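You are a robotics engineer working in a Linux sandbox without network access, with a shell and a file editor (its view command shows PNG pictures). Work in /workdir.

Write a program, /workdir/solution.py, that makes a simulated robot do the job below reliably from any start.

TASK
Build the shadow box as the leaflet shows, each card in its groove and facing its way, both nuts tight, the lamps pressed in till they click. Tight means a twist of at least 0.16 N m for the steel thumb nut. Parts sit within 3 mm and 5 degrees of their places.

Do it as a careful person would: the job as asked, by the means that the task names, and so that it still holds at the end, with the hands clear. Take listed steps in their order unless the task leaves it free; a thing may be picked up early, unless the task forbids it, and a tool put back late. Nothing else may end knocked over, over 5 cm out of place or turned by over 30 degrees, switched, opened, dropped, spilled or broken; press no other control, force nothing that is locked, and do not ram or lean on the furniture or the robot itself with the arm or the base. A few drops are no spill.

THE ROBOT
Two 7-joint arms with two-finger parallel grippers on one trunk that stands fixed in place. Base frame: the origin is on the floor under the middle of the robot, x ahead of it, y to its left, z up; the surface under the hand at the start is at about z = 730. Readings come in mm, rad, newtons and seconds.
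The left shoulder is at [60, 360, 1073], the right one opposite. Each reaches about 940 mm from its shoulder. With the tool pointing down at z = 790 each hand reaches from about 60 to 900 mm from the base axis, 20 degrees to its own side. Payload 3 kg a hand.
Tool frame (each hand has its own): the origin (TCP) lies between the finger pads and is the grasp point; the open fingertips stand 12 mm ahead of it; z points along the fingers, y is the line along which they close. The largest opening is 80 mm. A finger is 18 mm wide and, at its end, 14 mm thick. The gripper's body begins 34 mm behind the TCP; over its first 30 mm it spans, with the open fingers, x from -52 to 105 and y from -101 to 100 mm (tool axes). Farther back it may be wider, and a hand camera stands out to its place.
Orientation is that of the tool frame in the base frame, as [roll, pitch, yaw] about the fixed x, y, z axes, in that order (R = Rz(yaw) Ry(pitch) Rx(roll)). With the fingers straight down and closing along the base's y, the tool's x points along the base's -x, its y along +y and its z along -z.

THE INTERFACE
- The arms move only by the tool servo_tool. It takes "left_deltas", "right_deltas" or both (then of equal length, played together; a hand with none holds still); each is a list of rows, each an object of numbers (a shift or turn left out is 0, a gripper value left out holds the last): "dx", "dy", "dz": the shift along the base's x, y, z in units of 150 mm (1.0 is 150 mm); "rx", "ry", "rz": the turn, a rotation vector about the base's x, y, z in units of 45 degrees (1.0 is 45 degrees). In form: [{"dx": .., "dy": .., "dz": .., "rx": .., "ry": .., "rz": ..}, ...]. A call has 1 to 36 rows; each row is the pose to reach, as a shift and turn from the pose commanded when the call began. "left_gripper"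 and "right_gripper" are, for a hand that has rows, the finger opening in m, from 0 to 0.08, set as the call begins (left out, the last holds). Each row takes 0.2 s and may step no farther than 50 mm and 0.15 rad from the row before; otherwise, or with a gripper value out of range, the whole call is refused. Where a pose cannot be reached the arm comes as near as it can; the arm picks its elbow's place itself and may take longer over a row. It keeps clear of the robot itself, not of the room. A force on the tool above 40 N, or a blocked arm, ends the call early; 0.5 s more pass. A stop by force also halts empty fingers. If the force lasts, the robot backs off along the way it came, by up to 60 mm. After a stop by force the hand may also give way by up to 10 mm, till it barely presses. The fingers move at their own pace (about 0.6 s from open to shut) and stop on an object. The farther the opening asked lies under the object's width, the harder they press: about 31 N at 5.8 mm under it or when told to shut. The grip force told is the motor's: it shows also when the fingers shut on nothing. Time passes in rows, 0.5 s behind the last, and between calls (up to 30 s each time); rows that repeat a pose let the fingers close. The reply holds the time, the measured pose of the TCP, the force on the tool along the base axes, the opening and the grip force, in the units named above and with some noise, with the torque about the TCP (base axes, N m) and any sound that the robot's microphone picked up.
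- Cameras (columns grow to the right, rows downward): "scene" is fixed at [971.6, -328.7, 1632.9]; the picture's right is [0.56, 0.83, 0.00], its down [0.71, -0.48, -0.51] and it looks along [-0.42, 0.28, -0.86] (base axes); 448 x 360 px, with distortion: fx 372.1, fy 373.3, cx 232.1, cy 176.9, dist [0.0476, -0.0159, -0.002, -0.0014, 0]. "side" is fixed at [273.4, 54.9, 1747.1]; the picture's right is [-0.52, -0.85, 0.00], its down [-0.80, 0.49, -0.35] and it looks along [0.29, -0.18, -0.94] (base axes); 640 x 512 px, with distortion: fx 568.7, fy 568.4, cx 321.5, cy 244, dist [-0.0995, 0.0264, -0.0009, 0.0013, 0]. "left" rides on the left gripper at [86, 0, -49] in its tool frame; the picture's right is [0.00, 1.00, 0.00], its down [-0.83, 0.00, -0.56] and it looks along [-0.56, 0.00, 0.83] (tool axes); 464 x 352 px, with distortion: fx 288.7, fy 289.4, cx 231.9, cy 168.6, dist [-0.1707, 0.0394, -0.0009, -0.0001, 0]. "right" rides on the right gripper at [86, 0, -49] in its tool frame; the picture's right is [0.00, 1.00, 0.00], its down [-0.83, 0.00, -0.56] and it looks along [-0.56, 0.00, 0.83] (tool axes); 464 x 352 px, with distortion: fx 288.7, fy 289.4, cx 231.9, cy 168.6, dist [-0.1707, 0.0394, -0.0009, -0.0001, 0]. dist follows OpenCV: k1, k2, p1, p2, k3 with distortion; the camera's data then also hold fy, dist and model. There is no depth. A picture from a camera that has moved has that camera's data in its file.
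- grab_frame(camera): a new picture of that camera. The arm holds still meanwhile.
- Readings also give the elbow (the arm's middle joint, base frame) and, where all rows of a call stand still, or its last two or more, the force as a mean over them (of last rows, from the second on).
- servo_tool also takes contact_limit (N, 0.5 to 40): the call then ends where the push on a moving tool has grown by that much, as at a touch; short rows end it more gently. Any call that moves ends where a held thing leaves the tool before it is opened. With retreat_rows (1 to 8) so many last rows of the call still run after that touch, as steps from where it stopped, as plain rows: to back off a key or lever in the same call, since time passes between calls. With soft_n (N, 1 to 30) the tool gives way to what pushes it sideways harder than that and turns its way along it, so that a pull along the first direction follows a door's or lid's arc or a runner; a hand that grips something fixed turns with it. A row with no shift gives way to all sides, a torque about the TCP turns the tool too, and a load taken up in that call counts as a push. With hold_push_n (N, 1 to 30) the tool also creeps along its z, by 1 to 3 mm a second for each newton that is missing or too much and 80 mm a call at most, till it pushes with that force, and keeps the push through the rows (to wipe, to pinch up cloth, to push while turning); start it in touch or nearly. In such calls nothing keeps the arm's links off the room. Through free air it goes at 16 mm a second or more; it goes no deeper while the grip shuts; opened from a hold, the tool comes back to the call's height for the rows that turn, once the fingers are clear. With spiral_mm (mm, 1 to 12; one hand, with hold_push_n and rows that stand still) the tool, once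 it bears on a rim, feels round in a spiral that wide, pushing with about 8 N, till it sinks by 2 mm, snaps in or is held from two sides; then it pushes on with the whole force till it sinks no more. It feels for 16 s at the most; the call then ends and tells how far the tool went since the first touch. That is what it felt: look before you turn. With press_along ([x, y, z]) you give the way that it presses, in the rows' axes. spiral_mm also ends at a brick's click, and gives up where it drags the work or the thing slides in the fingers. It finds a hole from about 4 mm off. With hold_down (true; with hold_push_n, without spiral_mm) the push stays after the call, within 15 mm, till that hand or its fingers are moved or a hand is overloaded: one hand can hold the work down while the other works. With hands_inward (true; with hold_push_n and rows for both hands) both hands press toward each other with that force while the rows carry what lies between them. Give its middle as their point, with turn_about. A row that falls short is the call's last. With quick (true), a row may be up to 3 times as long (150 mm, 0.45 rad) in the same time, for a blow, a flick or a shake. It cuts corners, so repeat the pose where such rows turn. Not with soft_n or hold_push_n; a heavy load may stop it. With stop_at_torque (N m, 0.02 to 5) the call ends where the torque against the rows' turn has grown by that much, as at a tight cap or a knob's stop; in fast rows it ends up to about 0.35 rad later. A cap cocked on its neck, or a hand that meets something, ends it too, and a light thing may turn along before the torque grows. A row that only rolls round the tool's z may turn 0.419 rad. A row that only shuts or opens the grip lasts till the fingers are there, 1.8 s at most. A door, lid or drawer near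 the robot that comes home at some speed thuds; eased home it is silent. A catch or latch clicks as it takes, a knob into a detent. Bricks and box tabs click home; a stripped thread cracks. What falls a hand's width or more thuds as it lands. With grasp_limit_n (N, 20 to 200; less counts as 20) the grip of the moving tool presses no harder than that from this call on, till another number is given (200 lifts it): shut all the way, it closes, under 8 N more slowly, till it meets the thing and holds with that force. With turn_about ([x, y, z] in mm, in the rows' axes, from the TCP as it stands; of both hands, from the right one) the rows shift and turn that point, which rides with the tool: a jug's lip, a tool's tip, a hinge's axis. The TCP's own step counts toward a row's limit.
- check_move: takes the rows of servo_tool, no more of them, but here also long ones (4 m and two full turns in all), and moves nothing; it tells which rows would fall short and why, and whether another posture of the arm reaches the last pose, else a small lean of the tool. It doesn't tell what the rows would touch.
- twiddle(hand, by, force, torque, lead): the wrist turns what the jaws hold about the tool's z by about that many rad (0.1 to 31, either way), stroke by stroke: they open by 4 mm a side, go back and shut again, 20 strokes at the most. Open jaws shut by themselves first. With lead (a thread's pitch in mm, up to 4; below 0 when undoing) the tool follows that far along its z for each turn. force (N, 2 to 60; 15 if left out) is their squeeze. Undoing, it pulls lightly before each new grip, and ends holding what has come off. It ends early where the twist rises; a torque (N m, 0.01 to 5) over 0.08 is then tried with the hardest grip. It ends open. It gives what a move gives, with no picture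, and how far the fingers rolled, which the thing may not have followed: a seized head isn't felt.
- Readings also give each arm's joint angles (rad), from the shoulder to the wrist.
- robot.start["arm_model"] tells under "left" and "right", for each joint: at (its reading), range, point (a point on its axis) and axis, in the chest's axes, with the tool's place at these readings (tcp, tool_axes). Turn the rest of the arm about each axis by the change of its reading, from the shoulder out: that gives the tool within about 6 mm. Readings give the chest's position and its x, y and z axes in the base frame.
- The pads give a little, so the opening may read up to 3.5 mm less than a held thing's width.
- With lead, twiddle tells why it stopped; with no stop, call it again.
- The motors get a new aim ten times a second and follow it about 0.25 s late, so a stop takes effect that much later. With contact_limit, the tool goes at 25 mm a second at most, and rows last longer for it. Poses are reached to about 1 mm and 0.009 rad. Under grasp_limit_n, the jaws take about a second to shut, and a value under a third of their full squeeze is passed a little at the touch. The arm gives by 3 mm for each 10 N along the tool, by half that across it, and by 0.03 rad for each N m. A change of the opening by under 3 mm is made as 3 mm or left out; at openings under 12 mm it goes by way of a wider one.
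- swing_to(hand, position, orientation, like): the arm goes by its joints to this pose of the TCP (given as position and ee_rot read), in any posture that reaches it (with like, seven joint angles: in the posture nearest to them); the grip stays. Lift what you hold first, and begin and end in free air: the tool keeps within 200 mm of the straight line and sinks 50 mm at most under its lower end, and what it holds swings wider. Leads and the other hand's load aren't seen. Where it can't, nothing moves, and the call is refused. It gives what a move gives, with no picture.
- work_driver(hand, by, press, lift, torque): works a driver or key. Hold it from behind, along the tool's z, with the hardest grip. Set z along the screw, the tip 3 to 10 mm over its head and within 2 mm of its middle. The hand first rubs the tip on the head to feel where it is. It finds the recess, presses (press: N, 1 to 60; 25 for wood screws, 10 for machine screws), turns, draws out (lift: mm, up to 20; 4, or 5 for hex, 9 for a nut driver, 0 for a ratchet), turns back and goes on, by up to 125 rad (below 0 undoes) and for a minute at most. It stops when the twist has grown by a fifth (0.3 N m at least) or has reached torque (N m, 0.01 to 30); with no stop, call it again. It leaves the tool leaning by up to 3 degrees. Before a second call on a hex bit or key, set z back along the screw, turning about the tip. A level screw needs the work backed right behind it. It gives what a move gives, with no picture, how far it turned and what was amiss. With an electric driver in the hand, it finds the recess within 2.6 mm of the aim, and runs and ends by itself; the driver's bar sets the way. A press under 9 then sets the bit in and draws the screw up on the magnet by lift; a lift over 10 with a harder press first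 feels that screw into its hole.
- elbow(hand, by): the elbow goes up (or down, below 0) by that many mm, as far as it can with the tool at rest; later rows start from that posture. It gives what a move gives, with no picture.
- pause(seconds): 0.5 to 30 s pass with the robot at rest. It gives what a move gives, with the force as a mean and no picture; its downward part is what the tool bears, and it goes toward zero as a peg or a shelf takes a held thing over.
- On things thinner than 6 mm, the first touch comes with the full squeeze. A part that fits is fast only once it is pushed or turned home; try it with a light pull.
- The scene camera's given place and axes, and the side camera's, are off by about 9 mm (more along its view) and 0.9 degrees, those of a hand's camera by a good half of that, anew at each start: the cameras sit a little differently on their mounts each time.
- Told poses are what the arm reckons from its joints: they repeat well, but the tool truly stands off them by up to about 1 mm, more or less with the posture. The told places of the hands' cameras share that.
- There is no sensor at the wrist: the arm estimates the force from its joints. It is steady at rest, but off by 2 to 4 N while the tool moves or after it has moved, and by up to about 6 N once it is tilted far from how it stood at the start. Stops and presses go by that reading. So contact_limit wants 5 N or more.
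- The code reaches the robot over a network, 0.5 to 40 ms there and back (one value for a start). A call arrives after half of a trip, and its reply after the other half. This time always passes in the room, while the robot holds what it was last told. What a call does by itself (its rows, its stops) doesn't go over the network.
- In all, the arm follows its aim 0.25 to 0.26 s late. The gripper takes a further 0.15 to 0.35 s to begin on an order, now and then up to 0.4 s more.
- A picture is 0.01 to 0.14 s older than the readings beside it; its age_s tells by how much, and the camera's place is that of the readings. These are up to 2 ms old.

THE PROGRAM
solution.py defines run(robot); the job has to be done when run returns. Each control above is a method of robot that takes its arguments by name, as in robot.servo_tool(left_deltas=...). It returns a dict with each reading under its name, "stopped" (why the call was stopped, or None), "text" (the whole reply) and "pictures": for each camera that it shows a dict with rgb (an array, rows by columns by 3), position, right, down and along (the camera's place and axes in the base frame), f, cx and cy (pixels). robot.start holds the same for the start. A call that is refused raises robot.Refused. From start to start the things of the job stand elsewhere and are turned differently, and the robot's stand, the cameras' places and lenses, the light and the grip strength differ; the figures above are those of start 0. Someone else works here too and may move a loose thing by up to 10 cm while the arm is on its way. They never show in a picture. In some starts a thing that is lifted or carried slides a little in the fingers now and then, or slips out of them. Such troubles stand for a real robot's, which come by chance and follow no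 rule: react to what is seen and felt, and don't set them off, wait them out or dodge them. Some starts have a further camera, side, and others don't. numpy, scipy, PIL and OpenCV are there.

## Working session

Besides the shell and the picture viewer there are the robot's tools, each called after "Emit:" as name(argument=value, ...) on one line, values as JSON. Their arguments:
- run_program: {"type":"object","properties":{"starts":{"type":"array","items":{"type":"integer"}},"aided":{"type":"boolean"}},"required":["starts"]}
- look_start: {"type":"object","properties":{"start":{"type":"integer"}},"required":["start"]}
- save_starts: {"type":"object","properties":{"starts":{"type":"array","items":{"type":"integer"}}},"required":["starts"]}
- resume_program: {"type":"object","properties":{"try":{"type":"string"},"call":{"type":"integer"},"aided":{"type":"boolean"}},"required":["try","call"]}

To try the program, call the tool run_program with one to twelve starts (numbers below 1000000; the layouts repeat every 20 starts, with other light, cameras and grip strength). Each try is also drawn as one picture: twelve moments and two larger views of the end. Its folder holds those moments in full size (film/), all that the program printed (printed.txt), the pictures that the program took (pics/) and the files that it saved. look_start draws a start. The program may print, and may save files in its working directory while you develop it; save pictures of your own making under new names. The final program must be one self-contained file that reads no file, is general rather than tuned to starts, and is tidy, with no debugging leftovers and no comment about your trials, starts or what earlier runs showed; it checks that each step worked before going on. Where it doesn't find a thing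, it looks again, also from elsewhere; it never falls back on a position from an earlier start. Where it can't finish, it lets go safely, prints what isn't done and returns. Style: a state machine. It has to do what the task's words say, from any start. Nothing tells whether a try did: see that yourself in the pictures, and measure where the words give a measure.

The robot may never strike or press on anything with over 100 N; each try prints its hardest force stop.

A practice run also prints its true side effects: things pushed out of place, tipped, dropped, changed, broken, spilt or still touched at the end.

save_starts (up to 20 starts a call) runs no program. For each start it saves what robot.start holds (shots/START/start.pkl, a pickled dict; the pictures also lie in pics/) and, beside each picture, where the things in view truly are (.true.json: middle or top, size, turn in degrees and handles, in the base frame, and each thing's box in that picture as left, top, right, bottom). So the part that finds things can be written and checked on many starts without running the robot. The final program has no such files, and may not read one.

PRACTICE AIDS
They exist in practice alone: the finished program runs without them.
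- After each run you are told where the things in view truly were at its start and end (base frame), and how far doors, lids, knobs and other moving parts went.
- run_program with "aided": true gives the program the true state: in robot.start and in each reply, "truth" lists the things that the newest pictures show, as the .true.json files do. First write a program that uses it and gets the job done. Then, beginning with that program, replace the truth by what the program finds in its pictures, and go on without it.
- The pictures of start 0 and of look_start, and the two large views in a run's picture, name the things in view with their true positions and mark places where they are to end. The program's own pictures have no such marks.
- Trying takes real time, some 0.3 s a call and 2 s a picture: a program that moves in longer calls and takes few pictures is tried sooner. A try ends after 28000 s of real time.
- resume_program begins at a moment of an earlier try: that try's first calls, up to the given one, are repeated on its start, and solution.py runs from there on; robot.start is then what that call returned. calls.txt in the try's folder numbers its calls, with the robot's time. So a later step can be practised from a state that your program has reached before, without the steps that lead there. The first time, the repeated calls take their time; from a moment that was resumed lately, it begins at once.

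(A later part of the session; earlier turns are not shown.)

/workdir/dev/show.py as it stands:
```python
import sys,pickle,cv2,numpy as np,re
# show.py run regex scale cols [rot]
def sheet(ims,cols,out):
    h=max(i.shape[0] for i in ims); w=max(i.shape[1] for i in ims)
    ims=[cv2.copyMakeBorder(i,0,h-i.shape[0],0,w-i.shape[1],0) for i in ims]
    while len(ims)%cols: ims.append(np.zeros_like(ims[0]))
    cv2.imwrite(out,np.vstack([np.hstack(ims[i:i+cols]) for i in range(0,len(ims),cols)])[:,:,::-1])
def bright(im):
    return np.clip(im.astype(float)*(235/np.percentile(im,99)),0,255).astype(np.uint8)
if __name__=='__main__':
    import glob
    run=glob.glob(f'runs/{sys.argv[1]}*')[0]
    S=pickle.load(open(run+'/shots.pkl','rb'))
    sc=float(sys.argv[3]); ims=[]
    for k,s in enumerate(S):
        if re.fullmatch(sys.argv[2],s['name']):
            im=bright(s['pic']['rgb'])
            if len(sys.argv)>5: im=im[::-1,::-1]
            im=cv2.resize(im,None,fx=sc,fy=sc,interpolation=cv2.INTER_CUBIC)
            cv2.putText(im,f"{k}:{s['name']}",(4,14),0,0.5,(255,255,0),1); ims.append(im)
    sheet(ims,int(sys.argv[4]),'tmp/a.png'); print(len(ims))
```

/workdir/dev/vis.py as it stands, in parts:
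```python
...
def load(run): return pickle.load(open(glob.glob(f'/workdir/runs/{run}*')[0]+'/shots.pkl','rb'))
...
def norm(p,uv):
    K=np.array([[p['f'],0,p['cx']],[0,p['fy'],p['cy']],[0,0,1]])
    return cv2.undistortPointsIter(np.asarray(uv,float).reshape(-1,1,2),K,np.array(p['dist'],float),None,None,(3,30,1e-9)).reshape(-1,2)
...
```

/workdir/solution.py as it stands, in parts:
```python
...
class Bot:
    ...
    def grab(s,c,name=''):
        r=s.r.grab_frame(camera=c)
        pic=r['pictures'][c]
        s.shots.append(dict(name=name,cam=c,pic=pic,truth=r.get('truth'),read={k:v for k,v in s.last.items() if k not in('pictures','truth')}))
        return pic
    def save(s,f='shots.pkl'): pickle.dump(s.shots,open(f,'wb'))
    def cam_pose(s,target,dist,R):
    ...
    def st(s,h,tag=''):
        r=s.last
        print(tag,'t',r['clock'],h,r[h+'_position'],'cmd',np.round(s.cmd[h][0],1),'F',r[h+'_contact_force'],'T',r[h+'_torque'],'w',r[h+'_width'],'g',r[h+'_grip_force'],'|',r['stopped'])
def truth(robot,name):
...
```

View /workdir/tmp/a.png

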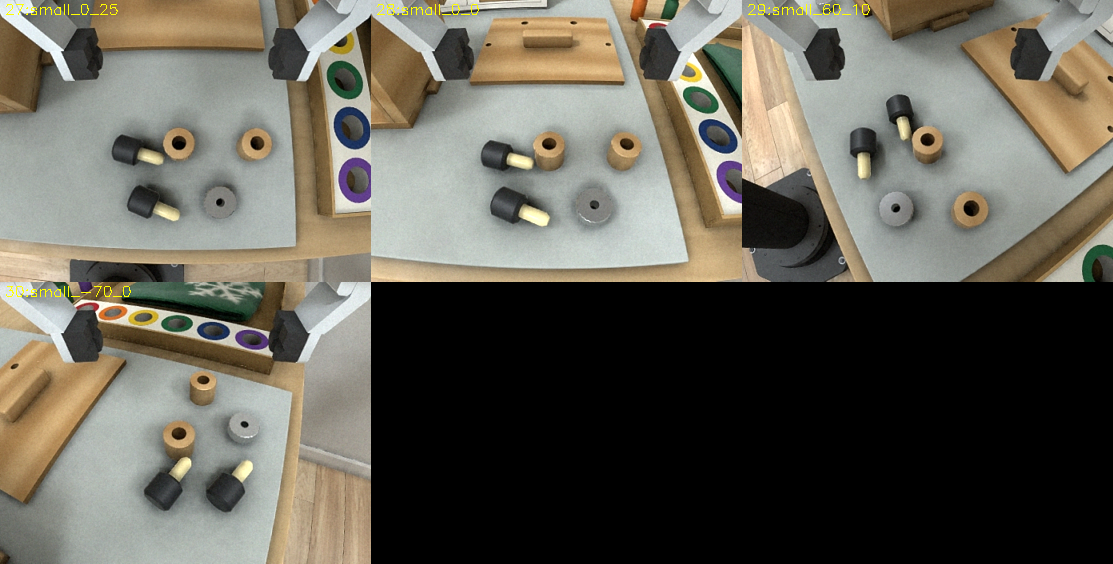

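```bash
mkdir -p /workdir/src; cd /workdir; cat > src/a_head.py <<'E'
"""Builds the shadow box: eight cards, the lid, two thumb nuts and two lamps.

Lengths are in mm and angles in degrees. A pose is [x, y, z, yaw, pitch, roll]: with all angles
zero the fingers point down and close along y, and the hand camera looks ahead along x; a positive
pitch lifts the camera. Once the case is found, everything is given in the board frame: the origin
lies on the board under the middle of the case, x points to the case's back, y to its left, z up.
"""
import itertools

import cv2
import numpy as np
from scipy import ndimage
from scipy.optimize import least_squares
from scipy.spatial.transform import Rotation

E
cat > src/b_motion.py <<'E'

# ---------------------------------------------------------------- geometry

DOWN = np.diag([-1.0, 1.0, -1.0])
CAMERA_AT = np.array([86.0, 0.0, -49.0])
CAMERA_AXIS = np.array([-0.562, 0.0, 0.827])


class Trouble(Exception):
    """A step did not go as it should; the text says what happened."""


def vec(*values):
    return np.array(values, float)


def spin(rotation_vector):
    return cv2.Rodrigues(np.asarray(rotation_vector, float))[0]


def about_z(degrees):
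    return spin([0, 0, np.radians(degrees)])


def wrap(degrees, period=360.0):
    return (degrees + period / 2) % period - period / 2


def heading(degrees):
    return about_z(degrees)[:, 0]


def make_pose(point, yaw=0.0, pitch=0.0, roll=0.0):
    return vec(*point, yaw, pitch, roll)


def at_height(pose, z):
    return vec(*pose[:2], z, *pose[3:])


def shifted(pose, shift):
    return vec(*(pose[:3] + shift), *pose[3:])


def attitude(pose):
    return Rotation.from_euler('ZYX', pose[3:], degrees=True).as_matrix() @ DOWN


def viewpoint(target, distance, yaw, pitch):
    """The pose from which the hand camera has the target in the middle of its picture."""
    axes = attitude(vec(0, 0, 0, yaw, pitch, 0))
    return make_pose(target - axes @ (CAMERA_AT + distance * CAMERA_AXIS), yaw, pitch)


class Frame:
    """A frame that is shifted, and turned about the vertical."""

    def __init__(self, x=0.0, y=0.0, z=0.0, yaw=0.0):
        self.origin, self.yaw, self.axes = vec(x, y, z), yaw, about_z(yaw)

    def outward(self, points):
        return np.asarray(points, float) @ self.axes.T + self.origin

    def inward(self, points):
        return (np.asarray(points, float) - self.origin) @ self.axes

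    def pose_outward(self, pose):
        return make_pose(self.outward(pose[:3]), pose[3] + self.yaw, *pose[4:])

    def pose_inward(self, pose):
        return make_pose(self.inward(pose[:3]), pose[3] - self.yaw, *pose[4:])

    def moved(self, x, y, z, yaw):
        return Frame(*self.outward([x, y, z]), self.yaw + yaw)


# ---------------------------------------------------------------- arms

class Linkage:
    """The joints of one arm, in the base frame; tells how well a pose can be reached."""

    def __init__(self, start, side):
        model = start['arm_model'][side]
        chest, axes = np.array(start['chest position']), np.array(start['chest axes'])
        self.at, self.limits = np.array(model['at']), np.array(model['range'])
        self.points = np.array(model['point']) @ axes + chest
        self.axes = np.array(model['axis']) @ axes
        self.tcp = np.array(model['tcp']) @ axes + chest
        self.tool = (np.array(model['tool_axes']) @ axes).T
        self.shoulder = self.points[0]
        self.sense = np.sign(self.axes[0, 2])

    def forward(self, joints):
        turn, shift, points, axes = np.eye(3), np.zeros(3), [], []
        for point, axis, angle in zip(self.points, self.axes, joints - self.at):
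            points.append(turn @ point + shift)
            axes.append(turn @ axis)
            step = spin(axes[-1] * angle)
            turn, shift = step @ turn, step @ (shift - points[-1]) + points[-1]
        return turn @ self.tcp + shift, turn @ self.tool, np.array(points), np.array(axes)

    def solve(self, pose):
        """Joint angles for a pose with the elbow straight above the arm's line, or None."""
        away = pose[:2] - self.shoulder[:2]
        bearing = np.arctan2(away[1], away[0])
        joints = vec(self.sense * bearing, 0.2, 0, 2.0, 0, 1.0, self.sense * (bearing - np.radians(pose[3])))
        free, wanted = [0, 1, 3, 4, 5, 6], attitude(pose)
        for _ in range(25):
            tcp, tool, points, axes = self.forward(joints)
            error = np.r_[(pose[:3] - tcp) / 300, cv2.Rodrigues(wanted @ tool.T)[0].ravel()]
            if np.abs(error).max() < 2e-3:
                return joints
            jacobian = np.c_[np.cross(axes, tcp - points) / 300, axes][free].T
            step = np.linalg.solve(jacobian.T @ jacobian + 1e-3 * np.eye(6), jacobian.T @ error)
            joints[free] += step / max(1, np.abs(step).max() / 0.4)
        return None

    def margin(self, joints):
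        """Radians to the nearest joint limit, stretched or folded elbow, or straight wrist."""
        if joints is None:
            return -1.0
        to_limits = np.minimum(joints - self.limits[:, 0], self.limits[:, 1] - joints)
        return min(to_limits.min(), joints[3] - 0.6, 2.85 - joints[3], joints[5] - 0.1)


class Arm:
    """One arm with its gripper and camera. Poses go in and out in self.frame."""

    def __init__(self, robot, side):
        self.robot, self.side = robot, side
        self.linkage = Linkage(robot.start, side)
        self.frame = Frame()
        self.mount_error = np.zeros(6)
        self.reply = robot.start
        self.aim = np.zeros(6)
        self.aim = self._measured()

    def read(self, name):
        return np.array(self.reply[f'{self.side}_{name}'], float)

    def _measured(self):
        axes = Rotation.from_euler('xyz', self.read('ee_rot')).as_matrix() @ DOWN
        yaw, pitch, roll = Rotation.from_matrix(axes).as_euler('ZYX', degrees=True)
        away = self.read('position')[:2] - self.linkage.shoulder[:2]
        by_joints = np.degrees(np.arctan2(away[1], away[0]) - self.linkage.sense * self.read('joint angles')[6])
        return make_pose(self.read('position'), by_joints + wrap(yaw - by_joints), pitch, roll)

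    @property
    def pose(self):
        return self.frame.pose_inward(self._measured())

    @property
    def goal(self):
        return self.frame.pose_inward(self.aim)

    @property
    def width(self):
        return float(self.read('width'))

    def unwound(self, pose):
        """The same pose with the yaw that lies nearest to the middle of the wrist's range."""
        away = self.frame.outward(pose[:3])[:2] - self.linkage.shoulder[:2]
        middle = np.degrees(np.arctan2(away[1], away[0]) - self.linkage.sense * self.linkage.limits[6].mean())
        middle -= self.frame.yaw
        return make_pose(pose[:3], middle + wrap(pose[3] - middle), *pose[4:])

    def joints(self, pose):
        return self.linkage.solve(self.frame.pose_outward(pose))

    def ease(self, *poses):
        return min(self.linkage.margin(self.joints(pose)) for pose in poses)

    def _rows(self, poses):
        back = attitude(self.aim).T
        keys = 'dx', 'dy', 'dz', 'rx', 'ry', 'rz'
        return [dict(zip(keys, np.r_[(pose[:3] - self.aim[:3]) / 150,
                                     Rotation.from_matrix(attitude(pose) @ back).as_rotvec() / (np.pi / 4)].tolist()))
                for pose in poses]

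    def _servo(self, poses, grip=None, **options):
        """One call of the servo; returns why it ended early, or None."""
        options[f'{self.side}_deltas'] = self._rows(poses)
        if grip is not None:
            options[f'{self.side}_gripper'] = float(grip) / 1000
        self.reply = self.robot.servo_tool(**options)
        stopped = self.reply['stopped'] or ('out of reach' if 'out of reach' in self.reply['text'] else None)
        self.aim = self._measured() if stopped else poses[-1]
        return stopped

    def try_move(self, *waypoints, step=45.0, grip=None, **options):
        """Goes through the waypoints in straight lines; returns why it stopped, or None."""
        poses, last = [], self.aim
        for pose in map(self.frame.pose_outward, waypoints):
            change = pose - last
            count = int(np.ceil(max(np.linalg.norm(change[:3]) / step, np.linalg.norm(change[3:]) / 7.5, 1)))
            poses += [last + change * k / count for k in range(1, count + 1)] + [pose]
            last = pose
        poses.pop()
        while poses:
            count = sum(1 for _ in itertools.takewhile(lambda p: np.abs(p - self.aim)[3:].sum() < 165, poses[:36]))
            stopped = self._servo(poses[:count], grip, **options)
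            if stopped:
                return stopped
            poses = poses[count:]
        return None

    def move(self, *waypoints, **options):
        stopped = self.try_move(*waypoints, **options)
        if stopped:
            raise Trouble(f'the {self.side} arm stopped: {stopped}')

    def set_grip(self, opening):
        """Opens or shuts the fingers on the spot; returns the opening reached."""
        self._servo([self.aim] * 4, opening)
        return self.width

    def touch(self, pose, force=7.0, step=3.0):
        """Goes slowly toward a pose; returns whether it met something on the way."""
        stopped = self.try_move(pose, step=step, contact_limit=force)
        if stopped and 'force' not in stopped:
            raise Trouble(f'the {self.side} arm stopped: {stopped}')
        return bool(stopped)

    def press(self, force, rows=6, **options):
        """Pushes on the spot with a set force."""
        stopped = self._servo([self.aim] * rows, hold_push_n=force, **options)
        self.aim = self._measured()
        return stopped
E
cat > tmp/ik1.py <<'E'
import pickle,time
exec(open('src/a_head.py').read()+open('src/b_motion.py').read())
class R: start=pickle.load(open('shots/4/start.pkl','rb'))
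np.set_printoptions(precision=2,suppress=True,linewidth=150)
for s in('left','right'):
    a=Arm(R,s); print(a.pose,a.joints(a.pose),a.read('joint angles'))
a=Arm(R,'right')
for C in((438,95),(638,-55),(488,-105),(588,95)):
    a.frame=Frame(*C,739)
    print(C,'pick'); t=time.time()
    for yaw in range(-120,240,30):
        p=a.unwound(vec(60,-215,16.5,yaw,51,0)); q=a.joints(p)
        print(p[3],q,round(a.ease(p),2), None if q is None else a.frame.inward(a.linkage.forward(q)[2][5]))
    print('insert',time.time()-t)
    for yaw in range(-120,240,30):
        p=a.unwound(vec(55,35,140,yaw,-39,0)); q=a.joints(p)
        print(p[3],q,round(a.ease(p),2))
E
python3 tmp/ik1.py
```

```text
[ 457.3   297.   1045.8     0.09    0.      0.03] [ 0.16 -0.41  0.    2.57 -0.    0.99  0.16] [ 0.07 -0.41  0.08  2.57  0.04  0.99  0.13]
[ 585.7  -239.9  1047.5     0.02    0.     -0.03] [ 0.22 -0.    0.    2.13 -0.    1.01  0.22] [ 0.15 -0.    0.08  2.13  0.    1.01  0.23]
(438, 95) pick
240.00000000000003 [ 0.4   0.52  0.    2.38  2.34  0.71 -6.06] -2.42 [ -10.01 -297.88  213.57]
-90.0 [0.31 0.57 0.   2.29 1.64 0.84 0.37] 0.56 [  28.27 -324.18  210.62]
-60.0 [0.27 0.66 0.   2.1  1.06 1.04 0.43] 0.75 [  83.28 -329.22  208.89]
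-30.0 [0.29 0.77 0.   1.86 0.63 1.28 0.38] 0.96 [ 138.33 -298.26  210.25]
0.0 [0.38 0.87 0.   1.64 0.3  1.49 0.22] 0.86 [ 166.58 -234.53  213.63]
30.0 [ 0.51  0.91  0.    1.56 -0.01  1.57 -0.01] 0.82 [ 150.51 -161.59  215.4 ]
60.0 [ 0.63  0.86  0.    1.66 -0.32  1.47 -0.24] 0.87 [  95.04 -111.99  213.37]
90.0 [ 0.71  0.76  0.    1.88 -0.67  1.26 -0.39] 0.97 [  26.22 -105.38  210.04]
120.0 [ 0.73  0.65  0.    2.12 -1.11  1.02 -0.43] 0.73 [ -27.26 -137.8   208.96]
150.00000000000003 [ 0.68  0.56  0.    2.3  -1.7   0.82 -0.36] 0.55 [ -49.88 -187.38  210.87]
180.00000000000003 [ 0.59  0.52  0.    2.39 -2.41  0.7  -0.2 ] 0.45 [ -46.58 -232.91  213.85]
210.00000000000003 [ 0.49  0.88  0.    2.5  -0.03 -1.14 -3.15] -1.24 [-127.73 -322.51   78.36]
insert 0.024346590042114258
240.0 [ 0.88  1.14  0.    0.74 -0.11  1.94 -3.31] 0.14
270.0 [ 0.97  0.94  0.    1.11 -0.37  1.67 -3.67] -0.03
-60.000000000000014 [ 1.    0.74  0.    1.49 -0.61  1.32  2.34] -0.26
-30.0 [ 0.98  0.58  0.    1.8  -0.89  0.94  2.12] -0.05
0.0 [ 0.89  0.49  0.    1.98 -1.24  0.54  1.96] 0.12
30.0 [ 0.76  0.5   0.    1.99 -1.67  0.15  1.85] 0.05
59.999999999999986 [ 0.96  0.52  0.    1.95  1.79  0.05 -1.85] -0.05
89.99999999999999 [ 0.83  0.48  0.    2.    1.33  0.45 -1.92] 0.35
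119.99999999999999 [ 0.72  0.55  0.    1.86  0.97  0.85 -2.08] 0.75
150.0 [ 0.69  0.7   0.    1.57  0.68  1.23 -2.28] 0.97
180.0 [ 0.71  0.89  0.    1.21  0.43  1.59 -2.54] 0.61
210.0 [ 0.79  1.1   0.    0.81  0.17  1.89 -2.88] 0.21
(638, -55) pick
-120.0 [0.03 0.78 0.   1.87 1.67 0.73 0.65] 0.63 [ -44.24 -289.51  201.4 ]
-90.0 [-0.05  0.89  0.    1.66  1.11  1.05  0.71] 0.84 [   2.89 -333.69  198.87]
-59.99999999999999 [-0.06  1.08  0.    1.26  0.71  1.44  0.65] 0.64 [  72.02 -342.71  201.33]
-29.999999999999993 None -1.0 None
7.105427357601002e-15 None -1.0 None
30.000000000000007 None -1.0 None
60.00000000000001 [ 0.32  1.24  0.    0.94 -0.55  1.68 -0.58] 0.34 [ 75.28 -91.59 204.  ]
90.0 [ 0.34  0.98  0.    1.47 -0.88  1.25 -0.69] 0.75 [  3.52 -97.17 199.71]
120.0 [ 0.3   0.83  0.    1.78 -1.35  0.89 -0.69] 0.79 [ -47.95 -140.8   199.44]
149.99999999999997 [ 0.2   0.75  0.    1.91 -1.99  0.6  -0.57] 0.5 [ -62.71 -199.14  204.43]
179.99999999999997 [ 0.22  0.95  0.    2.07  0.24 -0.78 -3.18] -0.88 [-156.29 -211.99   78.34]
209.99999999999997 [ 0.12  0.75  0.    1.9   2.41  0.47 -5.87] -2.22 [ -53.2  -239.29  209.39]
insert 0.03968048095703125
240.0 None -1.0
-90.00000000000001 [ 0.64  1.12  0.    0.82 -0.53  1.65  2.29] -0.22
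-60.000000000000014 [ 0.64  0.82  0.    1.39 -0.75  1.16  2.08] -0.0
-30.0 [ 0.58  0.67  0.    1.69 -1.01  0.72  1.87] 0.21
0.0 [ 0.46  0.63  0.    1.8  -1.28  0.3   1.64] 0.2
29.999999999999986 [ 0.44  0.65  0.    1.96 -0.34 -0.15  0.27] -0.25
59.999999999999986 [ 0.51  0.63  0.    1.8   1.26  0.34 -1.67] 0.24
89.99999999999999 [ 0.4   0.68  0.    1.66  0.98  0.77 -1.9 ] 0.67
119.99999999999999 [ 0.34  0.84  0.    1.34  0.72  1.21 -2.1 ] 0.74
150.0 [ 0.34  1.19  0.    0.69  0.51  1.72 -2.31] 0.09
180.0 None -1.0
210.0 None -1.0
(488, -105) pick
-120.0 [-0.1   0.54  0.    2.34  1.78  0.81  0.33] 0.51 [ -18.66 -294.77  211.64]
-90.0 [-0.15  0.62  0.    2.18  1.17  0.99  0.41] 0.67 [  24.73 -325.03  209.54]
-60.00000000000001 [-0.14  0.73  0.    1.95  0.71  1.22  0.39] 0.9 [  85.83 -326.57  210.11]
-30.000000000000007 [-0.06  0.83  0.    1.73  0.36  1.43  0.25] 0.9 [ 141.41 -287.69  213.11]
-7.105427357601002e-15 [0.06 0.88 0.   1.61 0.05 1.54 0.04] 0.85 [ 165.18 -218.24  215.34]
29.999999999999993 [ 0.19  0.85  0.    1.67 -0.26  1.48 -0.19] 0.87 [ 143.58 -147.12  214.05]
59.99999999999999 [ 0.28  0.76  0.    1.87 -0.59  1.29 -0.36] 0.97 [  87.64 -105.15  210.89]
90.0 [ 0.32  0.65  0.    2.11 -1.01  1.05 -0.42] 0.74 [  24.24 -104.82  209.37]
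120.0 [ 0.28  0.56  0.    2.3  -1.58  0.86 -0.36] 0.55 [ -21.57 -136.21  210.81]
149.99999999999997 [ 0.2   0.51  0.    2.4  -2.27  0.73 -0.22] 0.45 [ -42.44 -178.44  213.4 ]
179.99999999999997 [ 0.13  0.88  0.    2.53  0.11 -1.16 -3.1 ] -1.26 [-156.48 -218.77   78.67]
209.99999999999997 [-0.    0.5   0.    2.42  2.5   0.71 -6.11] -2.47 [ -39.62 -255.58  214.03]
insert 0.023671388626098633
240.0 [ 0.63  0.66  0.    1.59 -0.26  1.53 -3.46] 0.19
-90.0 [ 0.7   0.55  0.    1.81 -0.52  1.3   2.54] -0.47
-60.0 [ 0.71  0.42  0.    2.05 -0.82  1.    2.33] -0.25
-30.0 [ 0.64  0.32  0.    2.24 -1.21  0.67  2.18] -0.11
0.0 [ 0.51  0.3   0.    2.28 -1.74  0.31  2.15] -0.07
30.0 [ 0.55  0.37  0.    2.53  0.05 -0.44 -0.02] -0.54
60.0 [ 0.58  0.3   0.    2.28  1.78  0.29 -2.16] 0.19
90.0 [ 0.45  0.32  0.    2.25  1.24  0.64 -2.18] 0.54
120.0 [ 0.38  0.41  0.    2.06  0.85  0.98 -2.32] 0.79
150.0 [ 0.38  0.54  0.    1.82  0.54  1.29 -2.53] 1.03
180.0 [ 0.44  0.66  0.    1.6   0.27  1.52 -2.8 ] 0.84
210.0 [ 0.54  0.71  0.    1.51  0.01  1.61 -3.13] 0.52
(588, 95) pick
240.0 [ 0.32  0.74  0.    1.94  2.01  0.6  -5.74] -2.09 [ -36.29 -290.47  205.29]
-89.99999999999999 [0.23 0.81 0.   1.82 1.36 0.89 0.67] 0.79 [   5.18 -332.52  200.31]
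-60.0 [0.18 0.95 0.   1.52 0.89 1.23 0.67] 0.77 [  70.88 -344.1   200.45]
-30.0 [0.21 1.19 0.   1.04 0.55 1.64 0.56] 0.44 [ 134.78 -312.5   204.9 ]
0.0 None -1.0 None
30.000000000000014 None -1.0 None
60.000000000000014 [ 0.53  1.39  0.    0.66 -0.42  1.89 -0.48] 0.06 [ 80.   -98.25 207.66]
90.00000000000001 [ 0.59  1.05  0.    1.31 -0.71  1.42 -0.63] 0.67 [  7.86 -99.02 202.14]
120.00000000000001 [ 0.58  0.87  0.    1.69 -1.11  1.04 -0.69] 0.86 [ -47.41 -140.79  199.76]
150.0 [ 0.5   0.76  0.    1.91 -1.68  0.73 -0.62] 0.63 [ -66.18 -201.74  202.31]
180.0 [ 0.41  0.73  0.    1.94 -2.42  0.48 -0.4 ] 0.38 [ -49.73 -249.11  209.94]
210.0 [ 0.31  0.94  0.    2.11 -0.23 -0.8  -3.11] -0.9 [-126.06 -325.34   78.33]
insert 0.03482651710510254
240.0 None -1.0
-89.99999999999999 None -1.0
-59.999999999999986 [ 0.85  1.15  0.    0.78 -0.64  1.48  2.05] 0.02
-30.0 [ 0.81  0.85  0.    1.36 -0.85  0.95  1.86] 0.21
0.0 [ 0.72  0.74  0.    1.6  -1.07  0.49  1.62] 0.39
30.0 [ 0.62  0.75  0.    1.68 -1.01  0.07  1.08] -0.03
60.000000000000014 [ 0.75  0.74  0.    1.66  1.12  0.21 -1.34] 0.11
90.00000000000001 [ 0.64  0.76  0.    1.55  1.    0.64 -1.7 ] 0.54
120.00000000000001 [ 0.56  0.92  0.    1.23  0.78  1.11 -1.93] 0.63
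150.0 None -1.0
180.0 None -1.0
210.0 None -1.0
```

```bash
cd /workdir; cat > dev/spy.py <<'E'

# ---------------------------------------------------------------- practice only
import pickle
np.set_printoptions(precision=1,suppress=True,linewidth=170)
class Spy:
    def __init__(s,r):
        s.r=r; s.start=r.start; s.Refused=r.Refused; s.last=r.start; s.n=0; s.things={}; s.shots=[]; s.tag=''; s.note(r.start)
    def note(s,o):
        if 'clock' in o: s.last=o
        seen={}
        for t in o.get('truth') or []: seen.setdefault(t['name'],[]).append(t)
        for n,ts in seen.items():
            old=s.things.get(n,[])
            if ('nut' in n or 'lamp' in n) and len(ts)==1 and old:
                far=max(old,key=lambda t:np.linalg.norm(np.array(t['centre'])-ts[0]['centre']))
                if np.linalg.norm(np.array(far['centre'])-ts[0]['centre'])>15: ts=ts+[far]
            s.things[n]=ts
    def find(s,name): return [t for n,ts in s.things.items() if name in n for t in ts]
    def save(s): pickle.dump(s.shots,open('shots.pkl','wb'))
    def __getattr__(s,k):
        f=getattr(s.r,k)
        def g(**a):
            o=f(**a); s.n+=1; s.note(o)
            if k=='grab_frame': s.shots.append(dict(name=s.tag,n=s.n,cam=a['camera'],pic=o['pictures'][a['camera']],truth=o.get('truth'),read={k:v for k,v in s.last.items() if k not in('pictures','truth')}))
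            if o.get('heard'): print('HEARD',s.n,o['clock'],o['heard'])
            return o
        return g
def st(arm,tag=''):
    print(tag,'#',arm.robot.n,'t',arm.reply['clock'],arm.pose,'F',arm.read('contact_force'),'T',np.round(arm.read('torque'),3).tolist(),'w',arm.width,'g',arm.read('grip_force'),'|',arm.reply['stopped'])
def snap(arm,tag,cam=None):
    arm.robot.tag=tag; return arm.robot.grab_frame(camera=cam or arm.side)
def tell(robot,frame,name):
    print('   ',name,[(frame.inward(t['centre']),t['tilt'],t['yaw']) for t in robot.find(name)])
E
cat > dev/ex6.py <<'E'
def run(robot):
    print(list(robot.start))
    robot=Spy(robot)
    try: go(robot)
    finally: robot.save()
def go(robot):
    F=Frame(538,-5,739); L,R=Arm(robot,'left'),Arm(robot,'right'); L.frame=R.frame=F
    L.move(at_height(L.goal,300),vec(-60,450,320,0,0,0)); snap(L,'side','side')
    print(robot.check_move(right_deltas=R._rows([F.pose_outward(vec(400,0,100,0,0,0))])))
    R.move(vec(55,-215,200,90,0,0),vec(55,-215,40,90,0,0),grip=40); R.move(vec(55,-215,20,90,0,0),step=10); R.set_grip(0); st(R,'lid')
    R.move(vec(55,-215,180,90,0,0),vec(-5+1.5,1.2,180,90,0,0),vec(-3.5,1.2,152,90,0,0))
    print(R.touch(vec(-3.5,1.2,126,90,0,0))); st(R,'touch')
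    R.press(10,spiral_mm=4); print(R.reply['text'][-700:]); st(R,'spiral')
    print(R.touch(at_height(R.goal,126))); st(R,'touch')
    R.set_grip(45); R.move(at_height(R.goal,200)); snap(R,'lid'); tell(robot,F,'lid'); tell(robot,F,'case')
    for N,S,off in(((-124,-40),-76.5,(1.5,1.0)),((-49,-186),76.5,(-2.0,-2.0))):
        yaw=90 if S<0 else 0
        g=vec(*N,14,0,0,0)
        R.move(at_height(R.goal,200),at_height(g,200),at_height(g,30),grip=45); R.move(g,step=8); R.set_grip(0); st(R,'nut')
        p=vec(off[0],S+off[1],148,0,0,0)
        R.move(at_height(g,190),at_height(p,190),p); snap(R,'nut in hand')
        print(R.touch(at_height(p,132),6,2)); st(R,'touch')
        R.press(8,spiral_mm=4); print(R.reply['text'][-500:]); st(R,'spiral'); snap(R,'nut on'); tell(robot,F,'nut')
        R.set_grip(36); snap(R,'nut free'); tell(robot,F,'nut')
        R.move(vec(0,S,139,0,0,0),step=3)
        for k in range(6):
            R.reply=r=robot.twiddle(hand='right',by=31,force=15,torque=0.3,lead=1); R.aim=R._measured(); st(R,'tw'); print(r['fingers rolled'],r['strokes'])
            if r['stopped']: break
        print(r['text'][-400:])
        R.set_grip(45); R.move(at_height(R.goal,200)); snap(R,'nut done'); tell(robot,F,'nut')
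    # first lamp: carry to the staging place
    t=min(robot.find('lamp'),key=lambda t:t['centre'][1]); print(t)
    R.move(viewpoint(F.inward(t['centre']),230,0,25)); snap(R,'lamp')
    t=min(robot.find('lamp'),key=lambda t:t['centre'][1]); print(t)
E
mk(){ cat src/a_head.py src/b_motion.py dev/spy.py $1 > solution.py; }; mk dev/ex6.py; python3 -c "import solution"
```

```text
(no output)
```

Emit:
resume_program(try="runs/005_start4", call=156, aided=true)

```text
start 4: the program ran to its end; ended at 563 s after 49 calls; force stops 0; side effects: none; picture: runs/009_start4/film.png
truly, at the start (base frame, mm): clear pane middle [575.0, 210.0, 789.0], turned -90.0 degrees; white scene card middle [467.0, 210.0, 789.0], turned -90.0 degrees; red scene card middle [395.0, 210.0, 789.0], turned -90.0 degrees; green scene card middle [611.0, 210.0, 789.0], turned -90.0 degrees; teal scene card middle [503.0, 210.0, 789.0], turned -90.0 degrees; grey scene card middle [431.0, 210.0, 789.0], turned -90.0 degrees; gold scene card middle [539.0, 210.0, 789.0], turned -90.0 degrees; blue scene card middle [647.0, 210.0, 789.0], turned -90.0 degrees; shadow box lid middle [598.0, -220.0, 751.0], turned -90.0 degrees; steel thumb nut middle [414.0, -45.0, 745.0], turned 57.0 degrees; push-in lamp middle [437.0, 4.0, 750.0], turned 88.0 degrees; steel thumb nut middle [489.0, -191.0, 745.0], turned -130.0 degrees; push-in lamp middle [369.0, -261.0, 750.0], turned 129.0 degrees; orange peg stamp middle [704.0, -362.0, 758.0], turned -90.0 degrees; shadow box case middle [538.0, -5.0, 803.0], turned -90.0 degrees; green peg stamp middle [704.0, -415.0, 758.0], turned -90.0 degrees
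truly, at the end (base frame, mm): clear pane middle [475.0, -4.0, 799.0], turned -91.0 degrees; white scene card middle [489.0, -5.0, 799.0], turned -91.0 degrees; red scene card middle [504.0, -5.0, 799.0], turned -91.0 degrees; green scene card middle [518.0, -4.0, 799.0], turned -91.0 degrees; teal scene card middle [532.0, -5.0, 799.0], turned -91.0 degrees; grey scene card middle [546.0, -5.0, 799.0], turned -91.0 degrees; gold scene card middle [560.0, -5.0, 799.0], turned -91.0 degrees; blue scene card middle [574.0, -5.0, 799.0], turned -91.0 degrees; shadow box lid middle [539.0, -5.0, 862.0], turned -91.0 degrees; steel thumb nut middle [536.0, -81.0, 862.0], turned 46.0 degrees; push-in lamp middle [439.0, 4.0, 750.0], turned -1.0 degrees; steel thumb nut middle [538.0, 72.0, 862.0], turned -149.0 degrees; push-in lamp middle [370.0, -260.0, 750.0], turned 41.0 degrees; gift tray middle [517.0, -495.0, 742.0], turned -90.0 degrees; shadow box case middle [538.0, -5.0, 803.0], turned -91.0 degrees; folded green t-shirt middle [518.0, -518.0, 744.0], turned -91.0 degrees

nut # 33 t 380.3 [ -49.6 -186.7   13.7   -0.2   -0.1    0.5] F [ 1.4 -2.6 -0.7] T [0.34, 0.28, -0.03] w 24.1 g 26.3 | None
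True
touch # 36 t 385.3 [ -2.   74.4 142.7  -0.2  -0.1   0.2] F [-0.5 -1.5 -0.4] T [0.2, 0.04, -0.02] w 24.1 g 26.1 | stopped in row 6 (right hand): the force on the tool changed by as much as was asked; the commanded pose now lies on the row's line, as far along as the tool got
]
right_width: 24.1
right_grip_force: 25.8
right_joint angles: [0.941, 0.539, -0.222, 1.855, 0.168, 0.759, 0.632]
right_elbow: [210.9, -183.8, 1303.0]
right joints allow a turn about the tool's z of: [1.92, -4.887]
the right tool went since the first touch: [0.9, 1.7, -6.0]
chest position: [-0.0, 0.1, 1073.0]
chest axes: [[1.0, 0.0, 0.0], [0.0, 1.0, 0.0], [0.0, 0.0, 1.0]]
stopped in row 6 (right hand): it sank and bears again, or is held from two sides; the commanded pose is now the measured one
spiral # 37 t 388.7 [ -1.2  76.2 136.5  -0.2  -0.2   0.3] F [0.9 0.  0. ] T [0.17, 0.16, 0.0] w 24.1 g 25.8 | stopped in row 6 (right hand): it sank and bears again, or is held from two sides; the commanded pose is now the measured one
    nut [(array([ -2., -76., 123.]), 0, 46.0), (array([  0.,  77., 129.]), 0, -128.0)]
    nut [(array([ -2., -76., 123.]), 0, 46.0), (array([  0.,  77., 129.]), 0, -128.0)]
tw # 42 t 454.6 [ -0.1  76.6 136.4 -90.3  -0.1   0. ] F [ 0.2 -1.1 -0.6] T [0.17, 0.06, 0.0] w 37.8 g 0.0 | None
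17.279 7
tw # 43 t 515.0 [  0.1  76.8 134.6 -90.4  -0.2  -1.1] F [ 1.3 -1.7 -0.4] T [0.14, 0.25, 0.04] w 35.6 g 0.0 | None
15.708 6
tw # 44 t 558.1 [  0.6  76.4 134.4   9.    1.2   0.1] F [ 1.1  0.2 -0.9] T [0.05, 0.2, 0.04] w 35.6 g 0.0 | the twist at the wrist rose to the torque asked for
5.236 5
force: [1.01, 0.24, -0.81]
right_torque: [0.05, 0.2, 0.04]
right_width: 35.6
right_grip_force: 0.0
right_joint angles: [0.771, 0.543, -0.044, 1.833, 0.049, 0.784, 0.543]
right_elbow: [230.0, -200.0, 1301.2]
chest position: [-0.0, 0.1, 1073.0]
chest axes: [[1.0, 0.0, 0.0], [0.0, 1.0, 0.0], [0.0, 0.0, 1.0]]
fingers rolled: 5.236
strokes: 5
stopped: the twist at the wrist rose to the torque asked for
    nut [(array([ -2., -76., 123.]), 0, 46.0), (array([  0.,  77., 123.]), 0, -149.0)]
{'name': 'push-in lamp', 'centre': [370.0, -260.0, 750.0], 'size': [22.0, 22.0, 40.0], 'yaw': 41.0, 'tilt': 90, 'foot_top_z': [737.0, 763.0]}
{'name': 'push-in lamp', 'centre': [370.0, -260.0, 750.0], 'size': [22.0, 22.0, 40.0], 'yaw': 41.0, 'tilt': 90, 'foot_top_z': [737.0, 763.0]}
```

```bash
cd /workdir; grep -v '^right_\|^chest\|^left_' runs/009_start4/printed.txt | cut -c1-900 | head -50; python3 dev/show.py 009 'nut.*|lid' 0.8 3 r
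```

```text
['stopped', 'text', 'clock', 'left_position', 'left_ee_rot', 'left_contact_force', 'left_torque', 'left_width', 'left_grip_force', 'left_joint angles', 'left_elbow', 'right_position', 'right_ee_rot', 'right_contact_force', 'right_torque', 'right_width', 'right_grip_force', 'right_joint angles', 'right_elbow', "left joints allow a turn about the tool's z of", 'chest position', 'chest axes', 'truth', 'pictures', 'arm_model']
{'stopped': None, 'text': 'right hand would fall short: row 1 (row 1: the arm is stretched; short by 126.0 mm and 0.175 rad; no clear posture reaches the last pose from here)', 'right hand would fall short': 'row 1 (row 1: the arm is stretched; short by 126.0 mm and 0.175 rad; no clear posture reaches the last pose from here)', 'truth': [{'name': 'clear pane', 'centre': [475.0, -4.0, 799.0], 'size': [136.0, 2.0, 100.0], 'yaw': -90.0, 'tilt': 0, 'foot_top_z': [749.0, 849.0]}, {'name': 'white scene card', 'centre': [489.0, -5.0, 799.0], 'size': [136.0, 2.0, 100.0], 'yaw': -90.0, 'tilt': 0, 'foot_top_z': [749.0, 849.0]}, {'name': 'red scene card', 'centre': [503.0, -4.0, 799.0], 'size': [136.0, 2.0, 100.0], 'yaw': -90.0, 'tilt': 0, 'foot_top_z': [749.0, 849.0]}, {'name': 'green scene card', 'centre': [517.0, -4.0, 799.0], 'size': [136.0, 2.0, 100.0], 'yaw': -90.0, 'tilt': 0, 'foot_top_z': [
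lid # 6 t 179.6 [  55.1 -214.9   19.6   90.1    0.1    0.2] F [-0.2 -2.9 -1.1] T [0.36, 0.01, -0.07] w 15.8 g 25.9 | None
True
touch # 8 t 183.8 [ -3.    1.3 148.5  90.    0.1   0.2] F [-0.4 -1.   0.5] T [0.17, 0.06, 0.0] w 15.8 g 26.1 | stopped in row 4 (right hand): the force on the tool changed by as much as was asked; the commanded pose now lies on the row's line, as far along as the tool got
304.1, 1394.1]
right joints allow a turn about the tool's z of: [3.665, -3.316]
the right tool went since the first touch: [-1.4, -2.1, -18.2]
stopped in row 6 (right hand): it sank and bears again, or is held from two sides; the commanded pose is now the measured one
spiral # 9 t 188.4 [ -4.6  -0.4 130.3  90.2  -0.6   0. ] F [ 0.9 -1.2  0.6] T [0.27, 0.33, 0.0] w 15.8 g 26.3 | stopped in row 6 (right hand): it sank and bears again, or is held from two sides; the commanded pose is now the measured one
True
touch # 10 t 189.6 [ -4.6  -0.4 130.3  90.2  -0.6   0. ] F [ 0.9 -1.6  0.7] T [0.09, 0.23, -0.07] w 15.8 g 25.3 | stopped in row 2 (right hand): the force on the tool changed by as much as was asked; the commanded pose now lies on the row's line, as far along as the tool got
    lid [(array([  0.,   0., 123.]), 0, -90.0)]
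    case [(array([ 0.,  0., 64.]), 0, -90.0)]
nut # 16 t 199.6 [-124.1  -39.9   13.8   -0.    -0.1   -0.1] F [ 1.2 -0.6 -0.8] T [0.13, 0.19, -0.05] w 23.8 g 26.0 | None
True
touch # 19 t 204.0 [  2.6 -75.5 141.9  -0.   -0.1  -0.1] F [-1.4 -2.1  0.5] T [0.24, -0.01, 0.01] w 22.7 g 25.4 | stopped in row 6 (right hand): the force on the tool changed by as much as was asked; the commanded pose now lies on the row's line, as far along as the tool got
idth: 22.7
right joints allow a turn about the tool's z of: [2.269, -4.887]
the right tool went since the first touch: [-3.2, -1.8, -4.1]
stopped in row 6 (right hand): it sank and bears again, or is held from two sides; the commanded pose is now the measured one
spiral # 20 t 211.0 [ -1.4 -78.1 137.2  -0.1  -0.2   0.1] F [1.1 2.2 0. ] T [-0.01, 0.18, 0.01] w 22.7 g 25.7 | stopped in row 6 (right hand): it sank and bears again, or is held from two sides; the commanded pose is now the measured one
    nut [(array([ -2., -78., 130.]), 0, 67.0), (array([ -49., -186.,    6.]), 0, -130.0)]
    nut [(array([ -2., -77., 129.]), 0, 67.0), (array([ -49., -186.,    6.]), 0, -130.0)]
tw # 25 t 276.3 [  -1.4  -76.8  135.8 -110.9    0.9   -0.3] F [ 0.8 -0.1  0.3] T [0.14, 0.23, 0.0] w 35.6 g 0.1 | None
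17.628 7
tw # 26 t 337.3 [  -1.4  -76.9  133.9 -111.7    1.3   -0.1] F [ 0.1 -0.1 -0.6] T [0.02, 0.1, -0.05] w 35.6 g 0.0 | None
15.708 6
tw # 27 t 372.9 [ -1.7 -76.9 133.7  12.2  -0.6   1. ] F [-2.7 -1.8  2.3] T [0.16, -0.17, 0.0] w 36.0 g 0.0 | the twist at the wrist rose to the torque asked for
4.974 4
rce: [-2.64, -1.91, 2.28]
fingers rolled: 4.974
strokes: 4
stopped: the twist at the wrist rose to the torque asked for
    nut [(array([ -2., -77., 123.]), 0, 46.0), (array([ -49., -186.,    6.]), 0, -130.0)]
nut # 33 t 380.3 [ -49.6 -186.7   13.7   -0.2   -0.1    0.5] F [ 1.4 -2.6 -0.7] T [0.34, 0.28, -0.03] w 24.1 g 26.3 | None
True
touch # 36 t 385.3 [ -2.   74.4 142.7  -0.2  -0.1   0.2] F [-0.5 -1.5 -0.4] T [0.2, 0.04, -0.02] w 24.1 g 26.1 | stopped in row 6 (right hand): the force on the tool changed by as much as was asked; the commanded pose now lies on the row's line, as far along as the tool got
]
right joints allow a turn about the tool's z of: [1.92, -4.887]
the right tool went since the first touch: [0.9, 1.7, -6.0]
stopped in row 6 (right hand): it sank and bears again, or is held from two sides; the commanded pose is now the measured one
spiral # 37 t 388.7 [ -1.2  76.2 136.5  -0.2  -0.2   0.3] F [0.9 0.  0. ] T [0.17, 0.16, 0.0] w 24.1 g 25.8 | stopped in row 6 (right hand): it sank and bears again, or is held from two sides; the commanded pose is now the measured one
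    nut [(array([ -2., -76., 123.]), 0, 46.0), (array([  0.,  77., 129.]), 0, -128.0)]
    nut [(array([ -2., -76., 123.]), 0, 46.0), (array([  0.,  77., 129.]), 0, -128.0)]
tw # 42 t 454.6 [ -0.1  76.6 136.4 -90.3  -0.1   0. ] F [ 0.2 -1.1 -0.6] T [0.17, 0.06, 0.0] w 37.8 g 0.0 | None
17.279 7
tw # 43 t 515.0 [  0.1  76.8 134.6 -90.4  -0.2  -1.1] F [ 1.3 -1.7 -0.4] T [0.14, 0.25, 0.04] w 35.6 g 0.0 | None
15.708 6
tw # 44 t 558.1 [  0.6  76.4 134.4   9.    1.2   0.1] F [ 1.1  0.2 -0.9] T [0.05, 0.2, 0.04] w 35.6 g 0.0 | the twist at the wrist rose to the torque asked for
9
```

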